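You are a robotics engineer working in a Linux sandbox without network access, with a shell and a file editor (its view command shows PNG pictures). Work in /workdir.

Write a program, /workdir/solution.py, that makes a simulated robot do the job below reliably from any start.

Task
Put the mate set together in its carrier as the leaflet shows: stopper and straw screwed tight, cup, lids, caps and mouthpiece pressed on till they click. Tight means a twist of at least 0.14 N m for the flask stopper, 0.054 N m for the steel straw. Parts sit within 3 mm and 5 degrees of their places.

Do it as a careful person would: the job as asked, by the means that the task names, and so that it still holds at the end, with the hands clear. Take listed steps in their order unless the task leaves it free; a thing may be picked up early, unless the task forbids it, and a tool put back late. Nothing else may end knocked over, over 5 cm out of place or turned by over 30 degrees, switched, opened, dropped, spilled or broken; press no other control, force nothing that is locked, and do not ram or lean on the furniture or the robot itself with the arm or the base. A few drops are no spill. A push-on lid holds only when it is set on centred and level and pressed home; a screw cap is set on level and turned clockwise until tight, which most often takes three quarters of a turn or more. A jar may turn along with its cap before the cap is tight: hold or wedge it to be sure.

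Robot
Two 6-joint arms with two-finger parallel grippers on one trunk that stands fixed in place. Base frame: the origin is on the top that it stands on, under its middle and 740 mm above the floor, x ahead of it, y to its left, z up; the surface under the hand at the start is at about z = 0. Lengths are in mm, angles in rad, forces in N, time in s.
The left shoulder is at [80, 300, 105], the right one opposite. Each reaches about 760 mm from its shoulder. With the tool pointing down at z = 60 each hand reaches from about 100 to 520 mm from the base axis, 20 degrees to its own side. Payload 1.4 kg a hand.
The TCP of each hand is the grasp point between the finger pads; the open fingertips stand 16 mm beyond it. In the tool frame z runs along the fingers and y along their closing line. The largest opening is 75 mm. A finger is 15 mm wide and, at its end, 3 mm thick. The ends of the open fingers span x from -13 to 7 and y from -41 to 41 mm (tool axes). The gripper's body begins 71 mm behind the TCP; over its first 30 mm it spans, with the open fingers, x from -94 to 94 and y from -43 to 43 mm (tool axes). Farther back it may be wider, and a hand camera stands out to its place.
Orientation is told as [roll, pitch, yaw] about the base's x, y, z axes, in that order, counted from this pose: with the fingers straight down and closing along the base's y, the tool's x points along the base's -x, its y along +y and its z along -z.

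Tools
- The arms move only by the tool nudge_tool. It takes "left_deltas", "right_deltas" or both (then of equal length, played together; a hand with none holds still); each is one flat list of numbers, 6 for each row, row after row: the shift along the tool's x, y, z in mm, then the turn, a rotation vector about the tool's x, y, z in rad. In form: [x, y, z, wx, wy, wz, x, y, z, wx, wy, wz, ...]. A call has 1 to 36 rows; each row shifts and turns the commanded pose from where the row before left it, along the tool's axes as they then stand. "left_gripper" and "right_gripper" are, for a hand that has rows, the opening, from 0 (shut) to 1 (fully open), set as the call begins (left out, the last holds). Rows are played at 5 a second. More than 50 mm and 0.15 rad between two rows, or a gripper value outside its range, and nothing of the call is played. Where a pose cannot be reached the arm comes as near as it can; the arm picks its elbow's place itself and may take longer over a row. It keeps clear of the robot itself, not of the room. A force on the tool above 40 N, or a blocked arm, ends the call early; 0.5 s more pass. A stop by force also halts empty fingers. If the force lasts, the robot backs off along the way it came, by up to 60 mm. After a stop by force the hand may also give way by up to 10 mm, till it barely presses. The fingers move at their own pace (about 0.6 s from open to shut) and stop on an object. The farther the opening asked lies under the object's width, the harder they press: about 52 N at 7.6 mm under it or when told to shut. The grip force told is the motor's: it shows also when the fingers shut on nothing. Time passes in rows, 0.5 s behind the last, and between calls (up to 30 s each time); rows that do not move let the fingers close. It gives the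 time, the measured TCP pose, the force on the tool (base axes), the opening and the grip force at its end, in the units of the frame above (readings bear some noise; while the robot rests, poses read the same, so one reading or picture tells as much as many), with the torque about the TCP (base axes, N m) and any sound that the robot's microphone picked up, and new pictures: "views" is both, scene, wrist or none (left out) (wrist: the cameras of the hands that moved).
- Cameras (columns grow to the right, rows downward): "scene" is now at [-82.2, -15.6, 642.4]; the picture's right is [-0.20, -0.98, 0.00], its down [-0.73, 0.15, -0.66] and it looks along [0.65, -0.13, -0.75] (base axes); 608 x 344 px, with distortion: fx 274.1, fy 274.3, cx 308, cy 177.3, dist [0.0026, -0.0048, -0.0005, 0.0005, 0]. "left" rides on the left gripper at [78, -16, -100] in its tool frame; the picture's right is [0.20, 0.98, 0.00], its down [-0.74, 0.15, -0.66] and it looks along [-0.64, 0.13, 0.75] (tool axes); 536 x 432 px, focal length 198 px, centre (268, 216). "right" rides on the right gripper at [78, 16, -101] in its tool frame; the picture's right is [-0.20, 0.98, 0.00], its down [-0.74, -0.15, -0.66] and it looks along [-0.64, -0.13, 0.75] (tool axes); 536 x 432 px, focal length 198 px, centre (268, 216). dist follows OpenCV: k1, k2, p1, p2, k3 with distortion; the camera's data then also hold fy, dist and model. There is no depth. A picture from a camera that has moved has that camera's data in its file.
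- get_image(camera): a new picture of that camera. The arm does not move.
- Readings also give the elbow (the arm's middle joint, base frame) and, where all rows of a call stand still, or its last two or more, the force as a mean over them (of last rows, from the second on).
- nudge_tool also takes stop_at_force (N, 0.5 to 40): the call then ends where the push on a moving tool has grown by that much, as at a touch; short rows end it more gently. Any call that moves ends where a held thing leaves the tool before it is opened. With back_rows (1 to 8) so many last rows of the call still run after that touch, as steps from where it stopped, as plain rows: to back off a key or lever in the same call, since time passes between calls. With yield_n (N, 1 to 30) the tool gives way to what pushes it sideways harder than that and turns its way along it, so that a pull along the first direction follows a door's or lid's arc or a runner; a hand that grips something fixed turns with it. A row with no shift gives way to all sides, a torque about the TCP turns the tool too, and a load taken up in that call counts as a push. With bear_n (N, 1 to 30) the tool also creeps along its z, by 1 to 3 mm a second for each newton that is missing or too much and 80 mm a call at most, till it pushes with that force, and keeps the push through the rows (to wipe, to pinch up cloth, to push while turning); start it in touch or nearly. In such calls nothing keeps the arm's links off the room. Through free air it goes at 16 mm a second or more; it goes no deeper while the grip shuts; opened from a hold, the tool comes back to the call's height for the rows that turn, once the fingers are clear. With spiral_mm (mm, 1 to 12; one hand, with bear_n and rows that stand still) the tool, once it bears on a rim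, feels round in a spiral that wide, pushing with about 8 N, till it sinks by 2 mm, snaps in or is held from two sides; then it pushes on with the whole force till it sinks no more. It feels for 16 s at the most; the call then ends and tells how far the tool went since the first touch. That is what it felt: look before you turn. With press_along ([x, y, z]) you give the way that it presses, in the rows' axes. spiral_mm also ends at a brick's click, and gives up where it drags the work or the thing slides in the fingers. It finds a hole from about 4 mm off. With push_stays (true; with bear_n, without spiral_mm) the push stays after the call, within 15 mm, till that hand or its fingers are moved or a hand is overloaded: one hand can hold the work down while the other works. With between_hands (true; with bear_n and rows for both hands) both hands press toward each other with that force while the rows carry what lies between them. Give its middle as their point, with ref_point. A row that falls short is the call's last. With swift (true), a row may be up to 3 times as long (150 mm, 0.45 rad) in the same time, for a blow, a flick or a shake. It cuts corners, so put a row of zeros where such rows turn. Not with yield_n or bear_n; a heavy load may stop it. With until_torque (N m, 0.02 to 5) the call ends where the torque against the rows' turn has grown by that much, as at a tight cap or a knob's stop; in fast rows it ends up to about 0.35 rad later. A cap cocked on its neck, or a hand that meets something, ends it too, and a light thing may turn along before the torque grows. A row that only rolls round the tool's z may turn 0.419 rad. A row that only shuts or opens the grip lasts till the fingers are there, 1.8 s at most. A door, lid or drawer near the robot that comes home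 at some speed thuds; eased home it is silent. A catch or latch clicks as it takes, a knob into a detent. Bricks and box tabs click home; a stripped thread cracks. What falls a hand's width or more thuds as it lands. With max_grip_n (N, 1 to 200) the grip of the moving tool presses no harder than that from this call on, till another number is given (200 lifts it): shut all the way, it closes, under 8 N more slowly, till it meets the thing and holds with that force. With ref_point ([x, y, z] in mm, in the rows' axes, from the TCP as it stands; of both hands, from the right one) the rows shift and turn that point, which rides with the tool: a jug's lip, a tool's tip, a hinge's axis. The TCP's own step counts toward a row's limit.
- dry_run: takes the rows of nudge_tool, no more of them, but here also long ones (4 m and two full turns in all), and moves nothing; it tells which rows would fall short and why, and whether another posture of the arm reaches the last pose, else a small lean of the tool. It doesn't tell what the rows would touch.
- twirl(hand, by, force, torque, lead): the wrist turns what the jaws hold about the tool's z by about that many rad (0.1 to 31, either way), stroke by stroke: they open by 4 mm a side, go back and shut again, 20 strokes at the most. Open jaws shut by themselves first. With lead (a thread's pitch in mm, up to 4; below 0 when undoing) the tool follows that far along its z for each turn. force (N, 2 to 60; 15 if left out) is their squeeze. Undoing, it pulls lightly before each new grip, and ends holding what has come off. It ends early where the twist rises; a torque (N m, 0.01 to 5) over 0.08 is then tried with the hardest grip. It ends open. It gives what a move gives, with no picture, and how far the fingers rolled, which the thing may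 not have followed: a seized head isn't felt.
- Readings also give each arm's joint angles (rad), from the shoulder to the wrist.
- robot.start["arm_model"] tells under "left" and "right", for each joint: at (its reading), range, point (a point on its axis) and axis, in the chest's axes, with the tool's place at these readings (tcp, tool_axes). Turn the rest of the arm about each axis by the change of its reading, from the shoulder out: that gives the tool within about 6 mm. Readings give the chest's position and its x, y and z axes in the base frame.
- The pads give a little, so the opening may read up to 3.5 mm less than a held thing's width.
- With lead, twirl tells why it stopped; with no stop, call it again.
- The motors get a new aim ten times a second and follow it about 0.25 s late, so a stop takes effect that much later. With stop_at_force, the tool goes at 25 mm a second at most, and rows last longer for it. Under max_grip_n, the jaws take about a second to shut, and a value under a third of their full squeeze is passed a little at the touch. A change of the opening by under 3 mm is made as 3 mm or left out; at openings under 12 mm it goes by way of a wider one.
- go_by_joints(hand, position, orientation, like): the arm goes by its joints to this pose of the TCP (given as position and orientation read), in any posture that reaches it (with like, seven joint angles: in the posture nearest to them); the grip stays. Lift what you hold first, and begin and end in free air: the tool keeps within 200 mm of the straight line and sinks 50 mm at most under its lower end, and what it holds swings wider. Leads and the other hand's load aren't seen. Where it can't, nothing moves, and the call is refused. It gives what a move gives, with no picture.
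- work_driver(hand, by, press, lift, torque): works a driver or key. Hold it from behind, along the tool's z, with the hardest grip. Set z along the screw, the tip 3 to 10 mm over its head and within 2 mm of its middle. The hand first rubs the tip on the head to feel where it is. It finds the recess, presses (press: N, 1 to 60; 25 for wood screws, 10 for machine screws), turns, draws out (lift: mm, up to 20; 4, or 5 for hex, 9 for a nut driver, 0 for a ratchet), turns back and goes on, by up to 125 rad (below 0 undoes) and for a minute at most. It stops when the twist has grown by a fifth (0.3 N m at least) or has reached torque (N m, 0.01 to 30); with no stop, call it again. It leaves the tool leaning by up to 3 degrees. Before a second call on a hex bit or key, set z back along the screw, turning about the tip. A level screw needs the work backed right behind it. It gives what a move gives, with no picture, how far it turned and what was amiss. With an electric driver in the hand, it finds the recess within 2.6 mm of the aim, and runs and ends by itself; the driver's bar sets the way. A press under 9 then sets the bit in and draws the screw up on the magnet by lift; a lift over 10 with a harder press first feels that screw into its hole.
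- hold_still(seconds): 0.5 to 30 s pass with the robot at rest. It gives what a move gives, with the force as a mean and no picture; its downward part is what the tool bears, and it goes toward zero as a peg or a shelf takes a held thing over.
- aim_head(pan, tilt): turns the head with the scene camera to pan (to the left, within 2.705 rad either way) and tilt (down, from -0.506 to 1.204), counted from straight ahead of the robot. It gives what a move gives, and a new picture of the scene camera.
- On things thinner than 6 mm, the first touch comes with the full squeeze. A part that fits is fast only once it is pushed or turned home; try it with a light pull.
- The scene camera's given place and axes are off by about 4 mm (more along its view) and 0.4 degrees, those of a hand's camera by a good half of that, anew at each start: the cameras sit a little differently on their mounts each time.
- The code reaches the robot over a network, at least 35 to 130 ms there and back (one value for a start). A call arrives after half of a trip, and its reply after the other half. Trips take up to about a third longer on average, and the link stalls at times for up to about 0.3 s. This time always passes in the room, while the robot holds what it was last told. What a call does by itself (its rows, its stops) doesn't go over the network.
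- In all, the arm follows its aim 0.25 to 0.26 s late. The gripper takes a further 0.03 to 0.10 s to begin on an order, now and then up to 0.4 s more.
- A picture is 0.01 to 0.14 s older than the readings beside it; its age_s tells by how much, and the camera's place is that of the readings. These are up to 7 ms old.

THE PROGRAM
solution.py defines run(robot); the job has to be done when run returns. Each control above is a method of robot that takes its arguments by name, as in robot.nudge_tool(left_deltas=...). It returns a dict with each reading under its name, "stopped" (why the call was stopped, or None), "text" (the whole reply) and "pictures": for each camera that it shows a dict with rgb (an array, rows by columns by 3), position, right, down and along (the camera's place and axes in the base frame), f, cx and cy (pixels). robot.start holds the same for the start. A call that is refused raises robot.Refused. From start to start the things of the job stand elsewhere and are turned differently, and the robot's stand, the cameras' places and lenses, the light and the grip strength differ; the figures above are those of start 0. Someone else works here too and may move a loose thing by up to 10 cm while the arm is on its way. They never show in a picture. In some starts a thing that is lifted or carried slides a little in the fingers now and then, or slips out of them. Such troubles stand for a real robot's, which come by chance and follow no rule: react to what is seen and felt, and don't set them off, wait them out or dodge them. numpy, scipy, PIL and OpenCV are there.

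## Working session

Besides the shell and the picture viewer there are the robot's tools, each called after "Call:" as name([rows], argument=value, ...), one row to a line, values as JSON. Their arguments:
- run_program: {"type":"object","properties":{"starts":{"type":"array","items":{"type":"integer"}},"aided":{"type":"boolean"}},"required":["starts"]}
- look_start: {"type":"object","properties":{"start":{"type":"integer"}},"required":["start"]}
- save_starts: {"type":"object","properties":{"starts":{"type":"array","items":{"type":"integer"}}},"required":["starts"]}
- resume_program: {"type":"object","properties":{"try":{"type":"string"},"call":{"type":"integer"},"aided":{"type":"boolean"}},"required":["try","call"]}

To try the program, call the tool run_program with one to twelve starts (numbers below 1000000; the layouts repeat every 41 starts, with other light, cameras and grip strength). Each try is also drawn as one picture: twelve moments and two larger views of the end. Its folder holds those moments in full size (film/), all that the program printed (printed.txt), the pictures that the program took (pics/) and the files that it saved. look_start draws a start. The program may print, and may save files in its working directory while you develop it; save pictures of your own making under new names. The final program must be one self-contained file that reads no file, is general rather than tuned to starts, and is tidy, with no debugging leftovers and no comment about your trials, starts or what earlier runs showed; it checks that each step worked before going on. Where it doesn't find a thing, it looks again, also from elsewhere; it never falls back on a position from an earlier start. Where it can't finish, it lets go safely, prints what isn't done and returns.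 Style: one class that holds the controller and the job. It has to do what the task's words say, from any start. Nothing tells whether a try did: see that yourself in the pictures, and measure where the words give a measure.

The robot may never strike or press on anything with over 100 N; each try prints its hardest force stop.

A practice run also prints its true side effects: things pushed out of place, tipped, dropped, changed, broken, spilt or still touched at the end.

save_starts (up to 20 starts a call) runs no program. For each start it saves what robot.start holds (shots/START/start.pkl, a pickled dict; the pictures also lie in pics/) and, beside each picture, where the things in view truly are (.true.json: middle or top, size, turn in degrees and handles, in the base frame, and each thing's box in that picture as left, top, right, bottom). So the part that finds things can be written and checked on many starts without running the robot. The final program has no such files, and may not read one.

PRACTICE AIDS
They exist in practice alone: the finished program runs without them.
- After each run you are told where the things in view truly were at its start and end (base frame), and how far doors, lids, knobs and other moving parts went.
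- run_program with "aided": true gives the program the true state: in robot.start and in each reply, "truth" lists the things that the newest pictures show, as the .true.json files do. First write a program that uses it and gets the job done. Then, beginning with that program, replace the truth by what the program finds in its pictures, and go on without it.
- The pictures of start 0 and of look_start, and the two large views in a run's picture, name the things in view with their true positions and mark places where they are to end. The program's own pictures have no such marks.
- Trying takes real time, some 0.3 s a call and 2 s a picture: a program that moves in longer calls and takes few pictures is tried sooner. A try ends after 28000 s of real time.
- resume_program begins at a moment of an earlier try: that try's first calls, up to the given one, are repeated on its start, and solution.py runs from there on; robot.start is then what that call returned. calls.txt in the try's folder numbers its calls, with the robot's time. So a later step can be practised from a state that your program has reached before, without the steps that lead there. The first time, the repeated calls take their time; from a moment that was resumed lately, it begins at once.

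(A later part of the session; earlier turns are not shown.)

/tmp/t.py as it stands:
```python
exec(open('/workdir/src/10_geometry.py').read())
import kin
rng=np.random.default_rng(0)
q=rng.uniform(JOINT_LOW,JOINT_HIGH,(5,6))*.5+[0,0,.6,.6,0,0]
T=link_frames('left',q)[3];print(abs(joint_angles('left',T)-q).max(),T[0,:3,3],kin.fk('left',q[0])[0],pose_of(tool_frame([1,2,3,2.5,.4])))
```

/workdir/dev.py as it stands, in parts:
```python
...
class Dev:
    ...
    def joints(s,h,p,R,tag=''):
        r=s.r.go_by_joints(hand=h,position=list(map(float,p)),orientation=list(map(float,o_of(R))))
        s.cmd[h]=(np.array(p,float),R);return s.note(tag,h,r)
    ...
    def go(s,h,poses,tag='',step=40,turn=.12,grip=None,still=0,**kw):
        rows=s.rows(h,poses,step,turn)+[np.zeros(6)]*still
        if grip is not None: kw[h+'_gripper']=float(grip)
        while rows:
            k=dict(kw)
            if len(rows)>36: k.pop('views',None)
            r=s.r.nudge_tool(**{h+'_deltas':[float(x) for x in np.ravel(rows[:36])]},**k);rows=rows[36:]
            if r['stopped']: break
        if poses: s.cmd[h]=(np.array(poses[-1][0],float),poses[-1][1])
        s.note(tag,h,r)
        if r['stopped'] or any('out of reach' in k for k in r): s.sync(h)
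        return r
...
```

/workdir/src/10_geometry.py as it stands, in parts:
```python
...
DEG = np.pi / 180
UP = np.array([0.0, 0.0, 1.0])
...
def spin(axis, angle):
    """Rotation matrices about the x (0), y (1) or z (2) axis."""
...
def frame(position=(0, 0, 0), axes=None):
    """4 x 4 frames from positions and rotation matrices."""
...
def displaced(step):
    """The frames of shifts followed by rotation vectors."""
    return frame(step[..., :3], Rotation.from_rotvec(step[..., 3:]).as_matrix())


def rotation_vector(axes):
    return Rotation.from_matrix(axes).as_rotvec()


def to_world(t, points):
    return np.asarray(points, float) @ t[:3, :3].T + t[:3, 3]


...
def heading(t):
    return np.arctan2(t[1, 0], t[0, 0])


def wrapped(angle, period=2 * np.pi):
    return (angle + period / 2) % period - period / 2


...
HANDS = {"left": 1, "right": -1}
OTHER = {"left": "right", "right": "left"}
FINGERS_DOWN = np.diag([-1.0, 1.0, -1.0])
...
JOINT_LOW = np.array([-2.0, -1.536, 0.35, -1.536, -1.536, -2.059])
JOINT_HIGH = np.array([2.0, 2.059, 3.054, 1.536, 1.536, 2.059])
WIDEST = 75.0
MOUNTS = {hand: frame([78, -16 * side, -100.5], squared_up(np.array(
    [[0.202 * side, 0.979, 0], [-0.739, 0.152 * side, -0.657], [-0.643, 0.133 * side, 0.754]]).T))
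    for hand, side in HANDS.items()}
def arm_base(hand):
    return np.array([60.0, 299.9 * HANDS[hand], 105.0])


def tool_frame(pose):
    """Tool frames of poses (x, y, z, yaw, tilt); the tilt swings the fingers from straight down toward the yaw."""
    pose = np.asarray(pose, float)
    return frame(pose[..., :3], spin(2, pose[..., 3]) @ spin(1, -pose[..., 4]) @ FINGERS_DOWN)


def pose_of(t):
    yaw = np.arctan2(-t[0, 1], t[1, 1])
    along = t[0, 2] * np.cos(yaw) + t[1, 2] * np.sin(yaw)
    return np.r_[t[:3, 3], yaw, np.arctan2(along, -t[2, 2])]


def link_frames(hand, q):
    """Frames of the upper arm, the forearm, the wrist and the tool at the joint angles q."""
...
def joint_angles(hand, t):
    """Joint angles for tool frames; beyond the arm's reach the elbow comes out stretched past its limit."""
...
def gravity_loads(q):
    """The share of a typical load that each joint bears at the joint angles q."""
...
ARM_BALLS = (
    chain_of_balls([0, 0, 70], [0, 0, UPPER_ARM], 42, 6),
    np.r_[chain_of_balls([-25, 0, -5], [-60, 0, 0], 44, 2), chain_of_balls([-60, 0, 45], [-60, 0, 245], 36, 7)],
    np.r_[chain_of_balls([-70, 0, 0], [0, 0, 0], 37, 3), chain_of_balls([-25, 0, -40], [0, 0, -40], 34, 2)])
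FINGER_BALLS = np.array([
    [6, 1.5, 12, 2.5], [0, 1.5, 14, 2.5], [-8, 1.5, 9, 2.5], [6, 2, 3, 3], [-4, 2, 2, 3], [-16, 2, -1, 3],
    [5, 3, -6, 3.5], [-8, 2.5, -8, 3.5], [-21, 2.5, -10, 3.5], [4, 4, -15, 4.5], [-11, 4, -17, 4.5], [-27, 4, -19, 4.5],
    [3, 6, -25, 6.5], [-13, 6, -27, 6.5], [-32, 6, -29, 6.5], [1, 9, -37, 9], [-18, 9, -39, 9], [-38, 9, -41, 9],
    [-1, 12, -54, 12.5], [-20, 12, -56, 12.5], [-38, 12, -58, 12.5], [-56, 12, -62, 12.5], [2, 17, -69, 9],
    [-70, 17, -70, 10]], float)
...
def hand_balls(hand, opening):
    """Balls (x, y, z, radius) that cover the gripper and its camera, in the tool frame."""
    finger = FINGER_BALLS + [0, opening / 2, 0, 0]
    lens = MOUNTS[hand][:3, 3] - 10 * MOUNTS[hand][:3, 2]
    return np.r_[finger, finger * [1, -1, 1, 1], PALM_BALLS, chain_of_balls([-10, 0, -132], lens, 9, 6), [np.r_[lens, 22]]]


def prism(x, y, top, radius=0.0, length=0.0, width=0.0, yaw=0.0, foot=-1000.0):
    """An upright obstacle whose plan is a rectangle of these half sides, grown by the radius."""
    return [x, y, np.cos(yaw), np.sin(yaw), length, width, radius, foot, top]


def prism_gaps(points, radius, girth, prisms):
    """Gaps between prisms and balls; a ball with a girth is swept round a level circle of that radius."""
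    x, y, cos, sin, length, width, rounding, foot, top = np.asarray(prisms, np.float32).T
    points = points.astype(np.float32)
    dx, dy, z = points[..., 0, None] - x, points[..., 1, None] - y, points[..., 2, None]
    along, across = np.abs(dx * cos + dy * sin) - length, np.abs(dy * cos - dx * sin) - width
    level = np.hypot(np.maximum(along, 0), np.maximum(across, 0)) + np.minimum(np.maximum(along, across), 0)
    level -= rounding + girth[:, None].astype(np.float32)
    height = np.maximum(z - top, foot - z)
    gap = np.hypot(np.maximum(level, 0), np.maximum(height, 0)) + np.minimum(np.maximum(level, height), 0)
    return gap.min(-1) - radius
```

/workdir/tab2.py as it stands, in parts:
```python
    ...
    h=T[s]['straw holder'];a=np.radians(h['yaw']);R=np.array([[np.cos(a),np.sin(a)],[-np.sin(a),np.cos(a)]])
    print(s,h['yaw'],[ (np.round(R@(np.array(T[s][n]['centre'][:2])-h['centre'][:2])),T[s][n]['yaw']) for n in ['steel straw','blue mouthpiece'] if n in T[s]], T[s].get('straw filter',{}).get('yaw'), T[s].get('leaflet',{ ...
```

```bash
cd /workdir; PYTHONPATH=$PYTHONPATH:. python3 /tmp/t.py; cat > src/20_shapes.py <<'E'

# -------------------------------------------------------------------------------------------------------- the things

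def turned(profile):
    profile = np.array(profile, float)
    return SimpleNamespace(profile=profile, height=profile[:, 1].max(), radius=profile[:, 0].max(),
                           prisms=[prism(0, 0, profile[:, 1].max(), profile[:, 0].max())])


SHAPES = {n: turned([(r, 0), (r, h)]) for n, r, h in [
    ("flask", 29, 185), ("yerba tin", 27, 100), ("sugar tin", 22, 78), ("mate cup", 29, 88), ("filter", 12, 52),
    ("stopper", 19, 31), ("steel cup", 29, 53), ("green lid", 27, 41), ("green cap", 14, 17), ("yellow lid", 22, 41),
    ("yellow cap", 11, 17), ("straw", 8, 128), ("mouthpiece", 7, 24)]}
SHAPES["carrier"] = SimpleNamespace(prisms=[prism(0, 0, 36, 0, 182, 48), prism(176.5, 0, 74, 0, 5.5, 48), prism(-176.5, 0, 74, 0, 5.5, 48)])
SHAPES["holder"] = SimpleNamespace(prisms=[prism(0, 0, 30, 0, 30, 75)])
SHAPES["leaflet"] = SimpleNamespace(prisms=[prism(0, 0.215 * z, z + 30, 0, 210, 97 - 0.215 * z) for z in range(0, 260, 30)])

E
cat > src/30_state.py <<'E'

class Setback(Exception):
    """A step did not work out."""


class MateSetJob:
    """The controller and the job."""

    def __init__(self, robot):
        self.robot = robot
        self.rng = np.random.default_rng(0)
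        self.mean, self.cov, self.slots = np.zeros(0), np.zeros((0, 0)), {}
        self.things = {}
        self.joints, self.opening, self.aim = {}, {}, {}
        for hand in HANDS:
            self.add_unknowns((hand, "offset"), np.array([1.3, 1.2, 1.5, 2.0, 1.0, 2.5]) * DEG)
            self.add_unknowns((hand, "sag"), np.array([0, 0.25, 0.5, 0.6, 0.2, 0]) * DEG)
            self.add_unknowns((hand, "play"), PLAY)
            self.add_unknowns((hand, "base"), [7, 7, 7])
            self.add_unknowns((hand, "camera"), [2.3] * 3 + [0.25 * DEG] * 3)
        self.add_unknowns(("scene", "camera"), [4, 4, 7] + [0.45 * DEG] * 3)
        self.take_reading(robot.start)
        for hand in HANDS:
            self.aim[hand] = self.read_frame(hand)

    # ------------------------------------------------------------------------------------------------- the estimate

    def add_unknowns(self, key, spread):
        """Gives the filter unknowns with mean zero and this spread, in place of earlier ones under the same key."""
        if key not in self.slots:
            self.slots[key] = slice(len(self.mean), len(self.mean) + len(spread))
            self.mean, self.cov = np.pad(self.mean, (0, len(spread))), np.pad(self.cov, (0, len(spread)))
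        slot = self.slots[key]
        self.mean[slot] = self.cov[slot, :] = self.cov[:, slot] = 0
        self.loosen(key, spread)

    def loosen(self, key, spread):
        slot = self.slots[key]
        self.cov[slot, slot] += np.diag(np.square(spread))

    def unknowns(self, key, state=None):
        return (self.mean if state is None else state)[..., self.slots[key]]

    def put(self, name, t, spread, parent=None):
        """Records that a thing is at the frame t and moves with the parent, a hand or another thing."""
        self.things[name] = SimpleNamespace(parent=parent, local=np.linalg.inv(self.where(parent)) @ t)
        self.add_unknowns(name, spread)

    def where(self, name, state=None):
        """The true frame of a hand or a thing."""
        if name is None:
            return np.eye(4)
        if name in HANDS:
            q = self.joints[name]
            t = link_frames(name, q + self.joint_errors(name, q, state))[3]
            t[..., :3, 3] += self.unknowns((name, "base"), state)
            return t
        thing = self.things[name]
        return self.where(thing.parent, state) @ thing.local @ displaced(self.unknowns(name, state))

    def joint_errors(self, hand, q, state=None):
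        offset, sag, play = (self.unknowns((hand, key), state) for key in ("offset", "sag", "play"))
        return offset + play + sag * gravity_loads(q)

    def true_joints(self, hand, t):
        return joint_angles(hand, frame(-self.unknowns((hand, "base"))) @ t)

    def command_for(self, hand, t):
        """The frames to command so that the tool truly comes to the frames t."""
        q = self.true_joints(hand, t)
        return link_frames(hand, q - self.joint_errors(hand, q - self.joint_errors(hand, q)))[3]

    def held(self, hand):
        return next((name for name, thing in self.things.items() if thing.parent == hand), None)

    def read_frame(self, hand):
        axes = Rotation.from_euler("xyz", self.reading[hand + "_orientation"]).as_matrix() @ FINGERS_DOWN
        return frame(self.reading[hand + "_position"], axes)

    def take_reading(self, reply):
        """Takes in a reply; the play of a joint is forgotten as the joint moves."""
        self.reading = reply
        for hand in HANDS:
            q = joint_angles(hand, self.read_frame(hand))
            kept = np.exp(-np.abs(q - self.joints.get(hand, q)).max() / 0.25)
            slot = self.slots[hand, "play"]
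            self.mean[slot] *= kept
            self.cov[slot, :] *= kept
            self.cov[:, slot] *= kept
            self.loosen((hand, "play"), PLAY * np.sqrt(1 - kept ** 2))
            self.joints[hand], self.opening[hand] = q, reply[hand + "_opening"]
        return reply

E
cat >> src/10_geometry.py <<'E'

PLAY = np.array([0.15, 0.15, 0.2, 0.2, 0.2, 0.15]) * DEG
FIXTURES = [prism(0, 0, 90, 56), prism(-5, 0, 700, 38)] + [
    obstacle for side in HANDS.values() for obstacle in (prism(60, 300 * side, 160, 58), prism(60, 300 * side, 20, 0, 38, 102))]
TABLE = prism(400, 0, 0, 0, 2000, 2000)
E
cat > src/40_motion.py <<'E'
    # -------------------------------------------------------------------------------------------------------- moving

    def play(self, hand, rows, opening=None, **options):
        """Plays rows in as many calls as they need."""
        if opening is not None:
            options[hand + "_gripper"] = float(np.clip(opening / WIDEST, 0, 1))
        for first in range(0, len(rows), 36):
            options[hand + "_deltas"] = [float(v) for v in np.ravel(rows[first:first + 36])]
            reply = self.take_reading(self.robot.nudge_tool(**options))
            if reply["stopped"] or any("out of reach" in key for key in reply):
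                self.aim[hand] = self.read_frame(hand)
                return False
        return True

    def command(self, hand, aims, stride=35.0, rest=1, **options):
        """Shifts the commanded frame through the aims; tells whether it got to the last one unstopped."""
        rows = []
        for aim in aims:
            step = np.linalg.inv(self.aim[hand]) @ aim
            turn = rotation_vector(step[:3, :3])
            count = int(max(np.linalg.norm(step[:3, 3]) / stride, np.linalg.norm(turn) / 0.14)) + 1
            rows += [np.r_[Rotation.from_rotvec(-turn * k / count).apply(step[:3, 3]), turn] / count for k in range(count)]
            self.aim[hand] = aim
        return self.play(hand, rows + [np.zeros(6)] * rest, **options)

    def move(self, hand, t, **options):
        """Moves the tool straight to a true frame."""
        return self.command(hand, [self.command_for(hand, t)], **options)

    def settle(self, hand, t, within=0.5, tries=4):
        """Moves the tool straight to a true frame and works off what friction leaves of the way."""
        self.move(hand, t, stride=20)
        for _ in range(tries):
            miss = self.command_for(hand, t) @ np.linalg.inv(self.read_frame(hand))
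            shift = np.linalg.norm(self.where(hand)[:3, 3] - t[:3, 3])
            if shift < within and np.linalg.norm(rotation_vector(miss[:3, :3])) < within * DEG or shift > 12:
                break
            self.command(hand, [miss @ self.aim[hand]])

    def set_fingers(self, hand, opening, **options):
        self.play(hand, np.zeros((2, 6)), opening=opening, **options)

    # ------------------------------------------------------------------------------------------------------ planning

    def balls(self, hand, q, opening, load=None):
        """Centres, radii and girths of the balls that cover an arm at the true joint angles q, its load last."""
        tool = hand_balls(hand, opening)
        girth = np.zeros(0)
        if load is not None:
            tool, girth = np.r_[tool, np.c_[load[:, :3], np.full(len(load), 4.0)]], load[:, 3]
        groups = ARM_BALLS + (tool,)
        centres = np.concatenate([group[:, :3] @ np.swapaxes(t[..., :3, :3], -1, -2) + t[..., None, :3, 3]
                                  for group, t in zip(groups, link_frames(hand, q))], -2)
        radii = np.concatenate([group[:, 3] for group in groups])
        return centres + self.unknowns((hand, "base")), radii, np.pad(girth, (len(radii) - len(girth), 0))

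    def load_of(self, name, grip):
        """Level discs (x, y, z, radius), in the tool frame, that cover a thing at the frame grip in that frame."""
        shape = SHAPES[name]
        heights = np.linspace(3, shape.height - 3, int(shape.height / 12) + 2)
        return np.c_[to_world(grip, heights[:, None] * UP), np.full(len(heights), shape.radius - 3)]

    def present_load(self, hand):
        name = self.held(hand)
        return name and self.load_of(name, np.linalg.inv(self.where(hand)) @ self.where(name))

    def arm_prisms(self, hand, t=None, opening=None):
        """An arm as obstacles, where it is or with its tool at the frame t."""
        q = self.true_joints(hand, self.where(hand) if t is None else t)
        centres, radii, girths = self.balls(hand, q, self.opening[hand] if opening is None else opening, self.present_load(hand))
        return [prism(x, y, z + 0.85 * r, 0.9 * r + g, foot=z - 0.85 * r) for (x, y, z), r, g in zip(centres, radii, girths)]

    def thing_prisms(self, name, t=None):
        t = self.where(name) if t is None else t
        prisms = []
        for x, y, _, _, length, width, radius, _, top in SHAPES[name].prisms:
            x, y, top = to_world(t, [x, y, top])
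            prisms.append(prism(x, y, top, radius, length, width, heading(t)))
        return prisms

    def obstacles(self, hand=None, without=()):
        """The things that no hand holds and, for a given hand, the other arm."""
        prisms = [p for name, thing in self.things.items() if name not in without and thing.parent not in HANDS
                  for p in self.thing_prisms(name)]
        return prisms + (self.arm_prisms(OTHER[hand]) if hand else [])

    def room(self, hand, t, opening, prisms, load=None, enough=40.0):
        """The least gap between an arm with its tool at the frames t and all else; negative where out of reach.

        The gaps of fingers and load count in full, the others 6 mm less; a joint near its end counts like a gap.
        """
        q = self.true_joints(hand, t.reshape(-1, 4, 4))
        read = q - self.joint_errors(hand, q)
        slack = np.minimum(np.minimum(q, read) - JOINT_LOW, JOINT_HIGH - np.maximum(q, read)).min(-1)
        room = np.minimum((slack - 0.02) * 250, enough)
        alive = np.flatnonzero(room > 0)
        if len(alive):
            centres, radii, girths = self.balls(hand, q[alive], opening, load)
            first = sum(map(len, ARM_BALLS))
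            bulky = girths == 0
            bulky[first:first + 2 * len(FINGER_BALLS)] = False
            radii = radii + 6 * bulky
            gaps = np.where(bulky, centres[..., 2] - radii, enough)
            gaps = np.minimum(gaps, prism_gaps(centres, radii, girths, prisms, enough))
            upper = len(ARM_BALLS[0])
            gaps[:, upper:] = np.minimum(gaps[:, upper:], prism_gaps(
                centres[:, upper:], radii[upper:], girths[upper:], FIXTURES, enough))
            own = np.linalg.norm(centres[:, first::2, None] - centres[:, None, :upper], axis=-1)
            own = (own - (radii + girths)[first::2, None] - radii[:upper]).min((1, 2))
            room[alive] = np.minimum.reduce([room[alive], gaps.min(1), own + 6])
        return room.reshape(t.shape[:-2])

    def route(self, hand, goal, opening):
        """Corner poses of a way to the goal that keeps clear of everything; a load keeps its tilt and stays low."""
        start, goal = pose_of(self.where(hand)), np.array(goal, float)
        for pose in (start, goal):
            outward = np.arctan2(pose[1] - arm_base(hand)[1], pose[0] - 60)
            pose[3] = outward + wrapped(pose[3] - outward)
        prisms, load = self.obstacles(hand), self.present_load(hand)
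        scale = np.array([1, 1, 1, 130, 150])
        ends = self.room(hand, tool_frame([start, goal]), opening, prisms, load)

        def merit(way, pitch):
            marks = np.r_[0, np.cumsum(np.linalg.norm(np.diff(way, axis=0) * scale, axis=1) + 1e-6)]
            along = np.union1d(np.arange(0, marks[-1], pitch), marks)
            poses = np.stack([np.interp(along, marks, column) for column in way.T], -1)
            wanted = np.minimum(np.minimum(ends[0] - 2 + 0.15 * along, ends[1] - 2 + 0.15 * (marks[-1] - along)), 30)
            short = (wanted - self.room(hand, tool_frame(poses), opening, prisms, load))
            if np.any(short > np.maximum(0.7 * wanted, 1)):
                return -1000 - short.max()
            return -max(short.max(), 0) - 0.02 * marks[-1] - (0 if load is None else 0.05 * poses[:, 2].max())

        def lifted(pose, height, tilt):
            return np.r_[pose[:2], max(pose[2], height), pose[3], pose[4] if load is not None else max(pose[4], tilt)]

        ways = [np.array([start, lifted(start, height, tilt), lifted(goal, height, tilt), goal])
                for height, tilt in ((0, 0), (90, 0), (130, 0.1), (170, 0.3), (210, 0.45), (250, 0.6), (290, 0.75))]
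        ways.append(np.linspace(start, goal, 4))
        ranked = sorted(((merit(way, 25), k) for k, way in enumerate(ways)), reverse=True)
        for trial in range(900):
            if trial % 30 == 0 and ranked[0][0] > -1000 and (trial >= 60 or ranked[0][0] > -30):
                score, k = ranked.pop(0)
                if merit(ways[k], 7) > score - 6:
                    return ways[k]
            way = ways[ranked[min(int(self.rng.exponential(2 + trial / 60)), len(ranked) - 1)][1]].copy()
            if len(way) == 4:
                way = np.insert(way, 2, way[1:3].mean(0), axis=0)
            sway = np.array([70, 70, 45, 0.4, 0.2 * (load is None)]) * self.rng.choice([0.3, 1, 1.6])
            way[1:4] += self.rng.normal(size=(3, 5)) * sway * (self.rng.random((3, 1)) < 0.6)
            way[1:4, 2] = np.maximum(way[1:4, 2], min(start[2], goal[2]))
            ways.append(way)
            ranked = sorted(ranked + [(merit(way, 25), len(ways) - 1)], reverse=True)
        raise Setback(f"no clear way for the {hand} hand")

    def travel(self, hand, goal, opening=None):
        """Takes a hand to a pose by a clear way, and sets the fingers as it starts."""
        way = self.route(hand, goal, self.opening[hand] if opening is None else opening)
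        stride = 22 if self.held(hand) else 36
        poses = []
        for a, b in zip(way[:-1], way[1:]):
            length = np.linalg.norm((b - a) * [1, 1, 1, 260, 260])
            if length > 1:
                share = np.linspace(0, 1, int(length / stride) + 3)[1:, None]
                poses += list(a + (b - a) * (0.5 * share + 0.5 * share ** 2 * (3 - 2 * share)))
        aims = self.command_for(hand, tool_frame(poses or way[-1:]))
        if not self.command(hand, aims, stride=48, opening=opening):
            raise Setback(f"the {hand} hand was stopped on its way")

    def rise(self, hand, height):
        """Lifts a hand straight up, tilting it no more than its wrist needs."""
        pose = pose_of(self.where(hand))
        poses = []
        for z in np.arange(pose[2] + 12, height + 12, 12):
            options = np.tile(pose, (40, 1))
            options[:, 2], options[:, 4] = z, pose[4] + np.arange(40) * 0.03
            reachable = self.room(hand, tool_frame(options), WIDEST, []) > 3
            if reachable.any():
                pose = options[np.argmax(reachable)]
                poses.append(pose)
        if poses:
            self.command(hand, self.command_for(hand, tool_frame(poses)))

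    def park(self, hand):
        """Takes a hand to its own side, where it hides little and is out of the other's way."""
        side = HANDS[hand]
        self.travel(hand, [130, 540 * side, 290, 1.25 * side, 0.7])

    def viewpoints(self, hand, target, prisms, near=140.0, far=260.0, low=0.15, high=1.0):
        """Poses from which a hand's camera sees the target clear of its own fingers, with its places there."""
        count = 6000
        bearing, dip = self.rng.uniform(-np.pi, np.pi, count), self.rng.uniform(low, high, count)
        sight = np.c_[np.cos(dip) * np.cos(bearing), np.cos(dip) * np.sin(bearing), -np.sin(dip)]
        lens = target - sight * self.rng.uniform(near, far, (count, 1))
        poses = np.c_[np.zeros((count, 3)), bearing + self.rng.uniform(-0.7, 0.7, count), self.rng.uniform(0, 1.4, count)]
        camera = tool_frame(poses) @ MOUNTS[hand]
        poses[:, :3] = lens - camera[:, :3, 3]
        seen = np.einsum("nij,ni->nj", camera[:, :3, :3], sight)
        column, row = seen[:, 0] / seen[:, 2], seen[:, 1] / seen[:, 2]
        good = (seen[:, 2] > 0) & (np.abs(column) < 0.7) & (row > -0.7) & (row < -0.4) & (poses[:, 2] > 50)
        poses, lens = poses[good], lens[good]
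        good = self.room(hand, tool_frame(poses), WIDEST, prisms, enough=20) >= 15
        return poses[good], lens[good]

E
python3 - <<'E'
import re
s=open('/workdir/src/10_geometry.py').read()
a=s.index('def prism_gaps');b=s.index('PLAY = ')
s=s[:a]+'''def prism_gaps(centres, radii, girths, prisms, enough):
    """Gaps, up to enough, between balls and the nearest prism; a girth sweeps a ball round a level circle."""
    points = centres.reshape(-1, 3)
    radii, girths = (np.broadcast_to(v, centres.shape[:-1]).ravel() for v in (radii, girths))
    gaps = np.full(len(points), enough, float)
    prisms = np.reshape(prisms, (-1, 9))
    reach = radii + girths + enough
    low, high = points.T - reach, points.T + reach
    span = np.hypot(prisms[:, 4], prisms[:, 5]) + prisms[:, 6]
    first, last = np.c_[prisms[:, :2] - span[:, None], prisms[:, 7]], np.c_[prisms[:, :2] + span[:, None], prisms[:, 8]]
    for k in np.flatnonzero((first < high.max(1)).all(1) & (last > low.min(1)).all(1)):
        near = np.flatnonzero((low[2] < last[k, 2]) & (low[1] < last[k, 1]) & (high[1] > first[k, 1])
                              & (low[0] < last[k, 0]) & (high[0] > first[k, 0]))
        if len(near):
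            x, y, cos, sin, length, width, rounding, foot, top = prisms[k]
            dx, dy, z = (points[near] - [x, y, 0]).T
            along, across = np.abs(dx * cos + dy * sin) - length, np.abs(dy * cos - dx * sin) - width
            level = np.hypot(np.maximum(along, 0), np.maximum(across, 0)) + np.minimum(np.maximum(along, across), 0)
            level, height = level - rounding - girths[near], np.maximum(z - top, foot - z)
            gap = np.hypot(np.maximum(level, 0), np.maximum(height, 0)) + np.minimum(np.maximum(level, height), 0)
            gaps[near] = np.minimum(gaps[near], gap - radii[near])
    return gaps.reshape(centres.shape[:-1])


'''+s[b:].replace('TABLE = prism(400, 0, 0, 0, 2000, 2000)\n','')
open('/workdir/src/10_geometry.py','w').write(s)
E
cat > build.py <<'E'
import glob
s=''.join(open(f).read() for f in sorted(glob.glob('/workdir/src/*.py')))
open('/workdir/job.py','w').write(s)
E
cat > devjob.py <<'E'
import pickle,time,json
from job import *
TRUE={'mate carrier':'carrier','red flask':'flask','yerba tin':'yerba tin','sugar tin':'sugar tin','wooden mate cup':'mate cup','straw filter':'filter','flask stopper':'stopper','steel flask cup':'steel cup','green pouring lid':'green lid','green spout cap':'green cap','yellow pouring lid':'yellow lid','yellow spout cap':'yellow cap','steel straw':'straw','blue mouthpiece':'mouthpiece','straw holder':'holder','leaflet':'leaflet'}
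np.set_printoptions(precision=2,suppress=True,linewidth=200)
def truth_frames(things): return {TRUE[t['name']]:frame(t['centre'][:2]+[t['foot_top_z'][0]],spin(2,t['yaw']*DEG)) for t in things}
class Tap:
    """records every call"""
    def __init__(s,robot): s._r=robot;s.start=robot.start;s.Refused=robot.Refused;s.calls=[]
    def __getattr__(s,name):
        def f(**k):
            r=getattr(s._r,name)(**k);s.calls.append((name,k,r));return r
        return f
E
python3 build.py; cat > solution.py <<'E'
import sys
sys.path.insert(0,'/workdir')
from devjob import *
def run(robot):
    J=MateSetJob(robot);log=[]
    for n,t in truth_frames(robot.start['truth']).items(): J.put(n,t,[0]*6)
    for n,t in truth_frames(json.load(open('/workdir/shots/0/pics/000_right.true.json'))['things']).items(): J.put(n,t,[0]*6)
    for h,o,b,m in(('left',[.41,-.71,.93,4.27,-.62,2.21],[14.53,-7.93,-9.27],[.6,0,-1.9]),('right',[.08,.12,-1.7,.81,.11,4.14],[-1.82,-4.38,-8.59],[-3.1,-1.9,.8])):
        J.mean[J.slots[h,'offset']]=np.array(o)*DEG;J.mean[J.slots[h,'base']]=b
    for h in HANDS: J.rise(h,240)
    for h in HANDS: J.park(h)
    for h,names in(('right',['sugar tin','straw','mouthpiece','mate cup','yellow cap','yellow lid','filter','steel cup','green cap']),('left',['filter','steel cup','green cap','yerba tin','flask','stopper','green lid'])):
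        for n in names:
            S=SHAPES[n];c=to_world(J.where(n),[0,0,S.height*.55]);D=max(85,S.height*1.05)
            for lo,hi,dz in((.1,.4,0),(.5,.8,0),(.9,1.3,0))+(((.3,.9,70),) if n in('flask','straw') else ()):
                t0=time.time()
                for k in range(1,5):
                    poses,lens=J.viewpoints(h,c+[0,0,dz],J.obstacles(h),near=70 if dz else D,far=(70 if dz else D)+30*k,low=lo,high=hi+.05*k)
                    if len(poses): break
                else: print('no view',n,lo);continue
                i=np.argmin(np.linalg.norm(lens-c-[0,0,dz],axis=1));t1=time.time()
                try: J.travel(h,poses[i])
                except Setback as e: print(n,e,J.reading['text'][-300:]);continue
                r=J.take_reading(robot.nudge_tool(**{h+'_deltas':[0]*6},views='wrist'));log.append(dict(tag=n,hand=h,r=r))
                print(n,poses[i],np.linalg.norm(lens[i]-c),'%.1f %.1f'%(t1-t0,time.time()-t1))
        J.park(h)
    pickle.dump(dict(start=robot.start,log=log),open('log.pkl','wb'))
E
```

```text
1.9984014443252818e-15 [210.02502522 292.53983029 805.08151757] [210.02502522 292.53983029 805.08151757] [1.  2.  3.  2.5 0.4]
```

Call:
run_program(starts=[0], aided=true)

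```text
start 0: the program ran to its end; ended at 277 s after 107 calls; force stops 0; side effects: none; picture: runs/008_start0/film.png
truly, at the start (base frame, mm): mate carrier middle [239.0, -145.0, 37.0], turned -82.0 degrees; red flask middle [608.0, 150.0, 93.0], turned -174.0 degrees; yerba tin middle [319.0, 141.0, 50.0], turned -108.0 degrees; sugar tin middle [524.0, -549.0, 39.0], turned 8.0 degrees; wooden mate cup middle [383.0, -258.0, 44.0], turned -99.0 degrees; straw filter middle [364.0, -11.0, 26.0], turned 33.0 degrees; flask stopper middle [505.0, 247.0, 16.0], turned -27.0 degrees; steel flask cup middle [377.0, 55.0, 27.0], turned 104.0 degrees; green pouring lid middle [543.0, 339.0, 21.0], turned -67.0 degrees; green spout cap middle [451.0, 42.0, 9.0], turned -159.0 degrees; yellow pouring lid middle [421.0, -75.0, 21.0], turned 120.0 degrees; yellow spout cap middle [463.0, -324.0, 9.0], turned -69.0 degrees; steel straw middle [353.0, -457.0, 72.0], turned -112.0 degrees; blue mouthpiece middle [334.0, -503.0, 42.0], turned -112.0 degrees; straw holder middle [353.0, -457.0, 20.0], turned -22.0 degrees; leaflet middle [652.0, -155.0, 133.0], turned -92.0 degrees
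truly, at the end (base frame, mm): mate carrier middle [239.0, -145.0, 37.0], turned -82.0 degrees; red flask middle [608.0, 150.0, 93.0], turned -174.0 degrees; yerba tin middle [319.0, 141.0, 50.0], turned -108.0 degrees; sugar tin middle [524.0, -549.0, 39.0], turned 8.0 degrees; wooden mate cup middle [383.0, -258.0, 44.0], turned -99.0 degrees; straw filter middle [364.0, -11.0, 26.0], turned 33.0 degrees; flask stopper middle [505.0, 247.0, 16.0], turned -27.0 degrees; steel flask cup middle [377.0, 55.0, 27.0], turned 104.0 degrees; green pouring lid middle [543.0, 339.0, 21.0], turned -67.0 degrees; green spout cap middle [451.0, 42.0, 9.0], turned -159.0 degrees; yellow pouring lid middle [421.0, -75.0, 21.0], turned 120.0 degrees; yellow spout cap middle [463.0, -324.0, 9.0], turned -69.0 degrees; steel straw middle [353.0, -457.0, 72.0], turned -112.0 degrees; straw holder middle [353.0, -457.0, 20.0], turned -22.0 degrees
2282509663 0.0 1.5
yellow cap [ 455.84 -377.42   51.06   -1.61    0.5 ] 112.56642163753344 0.0 2.4
yellow lid [457.63 -49.37  77.16   0.81   1.13] 85.0235015899659 0.0 4.6
yellow lid [477.74 -63.24  50.68   0.52   0.76] 85.02068042274594 0.0 2.1
yellow lid [468.47 -34.56  57.89   0.6    0.56] 100.58394704938935 0.0 1.5
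filter [319.7   26.69  85.56   1.88   1.22] 87.66116828869053 0.0 3.4
filter [413.83 -32.46  72.62  -0.04   0.85] 92.61326964391534 0.0 4.2
filter [402.02 -57.18  61.9   -0.67   0.52] 100.92078787313186 0.0 2.3
steel cup [399.75 121.51  66.76   1.98   0.97] 86.68520718902876 0.0 5.4
steel cup [434.67  20.55  54.82  -0.22   0.62] 85.52475483546895 0.0 4.6
steel cup [439.25  45.38  57.04   0.24   0.49] 99.12171824833578 0.0 1.8
green cap [496.21  88.99  51.37   1.77   0.94] 104.80767759829648 0.0 3.8
green cap [471.15  91.95  53.11   1.78   0.88] 96.56106920868902 0.0 1.9
green cap [480.84   4.14  55.95  -0.11   0.44] 132.39991406888737 0.0 4.2
filter [383.1  -54.39  68.62  -1.07   0.93] 90.73966347438352 0.0 4.5
filter [397.32 -49.56  56.82  -0.99   0.71] 92.13251245017132 0.0 1.6
filter [336.26 -74.64  53.08  -1.93   0.52] 89.85924243677556 0.0 2.7
steel cup [355.66  13.88  80.26  -2.     1.1 ] 85.08369289432952 0.0 2.8
steel cup [440.43  48.66  68.85   0.16   0.88] 85.19786203101356 0.0 4.6
steel cup [440.36  32.95  51.5   -0.4    0.48] 90.40453315954774 0.0 2.7
green cap [501.4    3.62  51.67  -1.41   0.94] 93.69108236712809 0.0 3.2
green cap [476.66  -6.87  50.16  -1.58   0.84] 93.5366056586433 0.0 1.7
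green cap [504.39  46.27  52.4   -0.11   0.5 ] 113.70186368812486 0.0 4.1
yerba tin [309.54 110.69 116.55  -1.69   1.07] 105.38473811937526 0.0 3.6
yerba tin [354.82 150.81 103.58   0.2    0.88] 105.21065059619582 0.0 4.1
yerba tin [361.61 158.27  69.49   0.3    0.31] 105.23283007168004 0.0 2.4
flask [555.66 177.76 173.32  -0.23   0.98] 194.5334431962045 0.0 2.5
flask [572.72 168.36 188.9   -0.48   0.81] 194.9213862864959 0.0 1.7
no view flask 0.9
flask [666.59 123.14 210.13  -0.45   0.99] 117.7444973200267 0.0 2.1
stopper [568.24 255.57  51.64   0.53   0.91] 86.65537778140147 0.0 2.9
stopper [555.97 230.43  50.95  -0.49   0.84] 85.64938338033397 0.0 2.6
stopper [548.53 210.99  56.95  -0.73   0.53] 107.75490693480603 0.0 1.7
green lid [587.9  344.83  81.56   0.25   1.17] 85.23845663033595 0.0 2.9
green lid [590.16 309.37  51.46  -0.45   0.82] 85.16003306729161 0.0 2.1
green lid [602.31 360.    51.87   0.34   0.5 ] 97.69037343628645 0.0 2.4
```

```bash
cd /workdir; ls; wc -l src/*.py; cat build.py; cat devjob.py
```

```text
__pycache__
build.py
carfit.pkl
carfit.py
dev.py
devjob.py
errfit.py
errfit2.py
job.py
kin.py
mont.py
pics
runs
shots
solution.py
src
start0
tab.py
tab2.py
v
vis.py
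  210 src/10_geometry.py
   17 src/20_shapes.py
   93 src/30_state.py
  203 src/40_motion.py
  523 total
import glob
s=''.join(open(f).read() for f in sorted(glob.glob('/workdir/src/*.py')))
open('/workdir/job.py','w').write(s)
import pickle,time,json
from job import *
TRUE={'mate carrier':'carrier','red flask':'flask','yerba tin':'yerba tin','sugar tin':'sugar tin','wooden mate cup':'mate cup','straw filter':'filter','flask stopper':'stopper','steel flask cup':'steel cup','green pouring lid':'green lid','green spout cap':'green cap','yellow pouring lid':'yellow lid','yellow spout cap':'yellow cap','steel straw':'straw','blue mouthpiece':'mouthpiece','straw holder':'holder','leaflet':'leaflet'}
np.set_printoptions(precision=2,suppress=True,linewidth=200)
def truth_frames(things): return {TRUE[t['name']]:frame(t['centre'][:2]+[t['foot_top_z'][0]],spin(2,t['yaw']*DEG)) for t in things}
class Tap:
    """records every call"""
    def __init__(s,robot): s._r=robot;s.start=robot.start;s.Refused=robot.Refused;s.calls=[]
    def __getattr__(s,name):
        def f(**k):
            r=getattr(s._r,name)(**k);s.calls.append((name,k,r));return r
        return f
```

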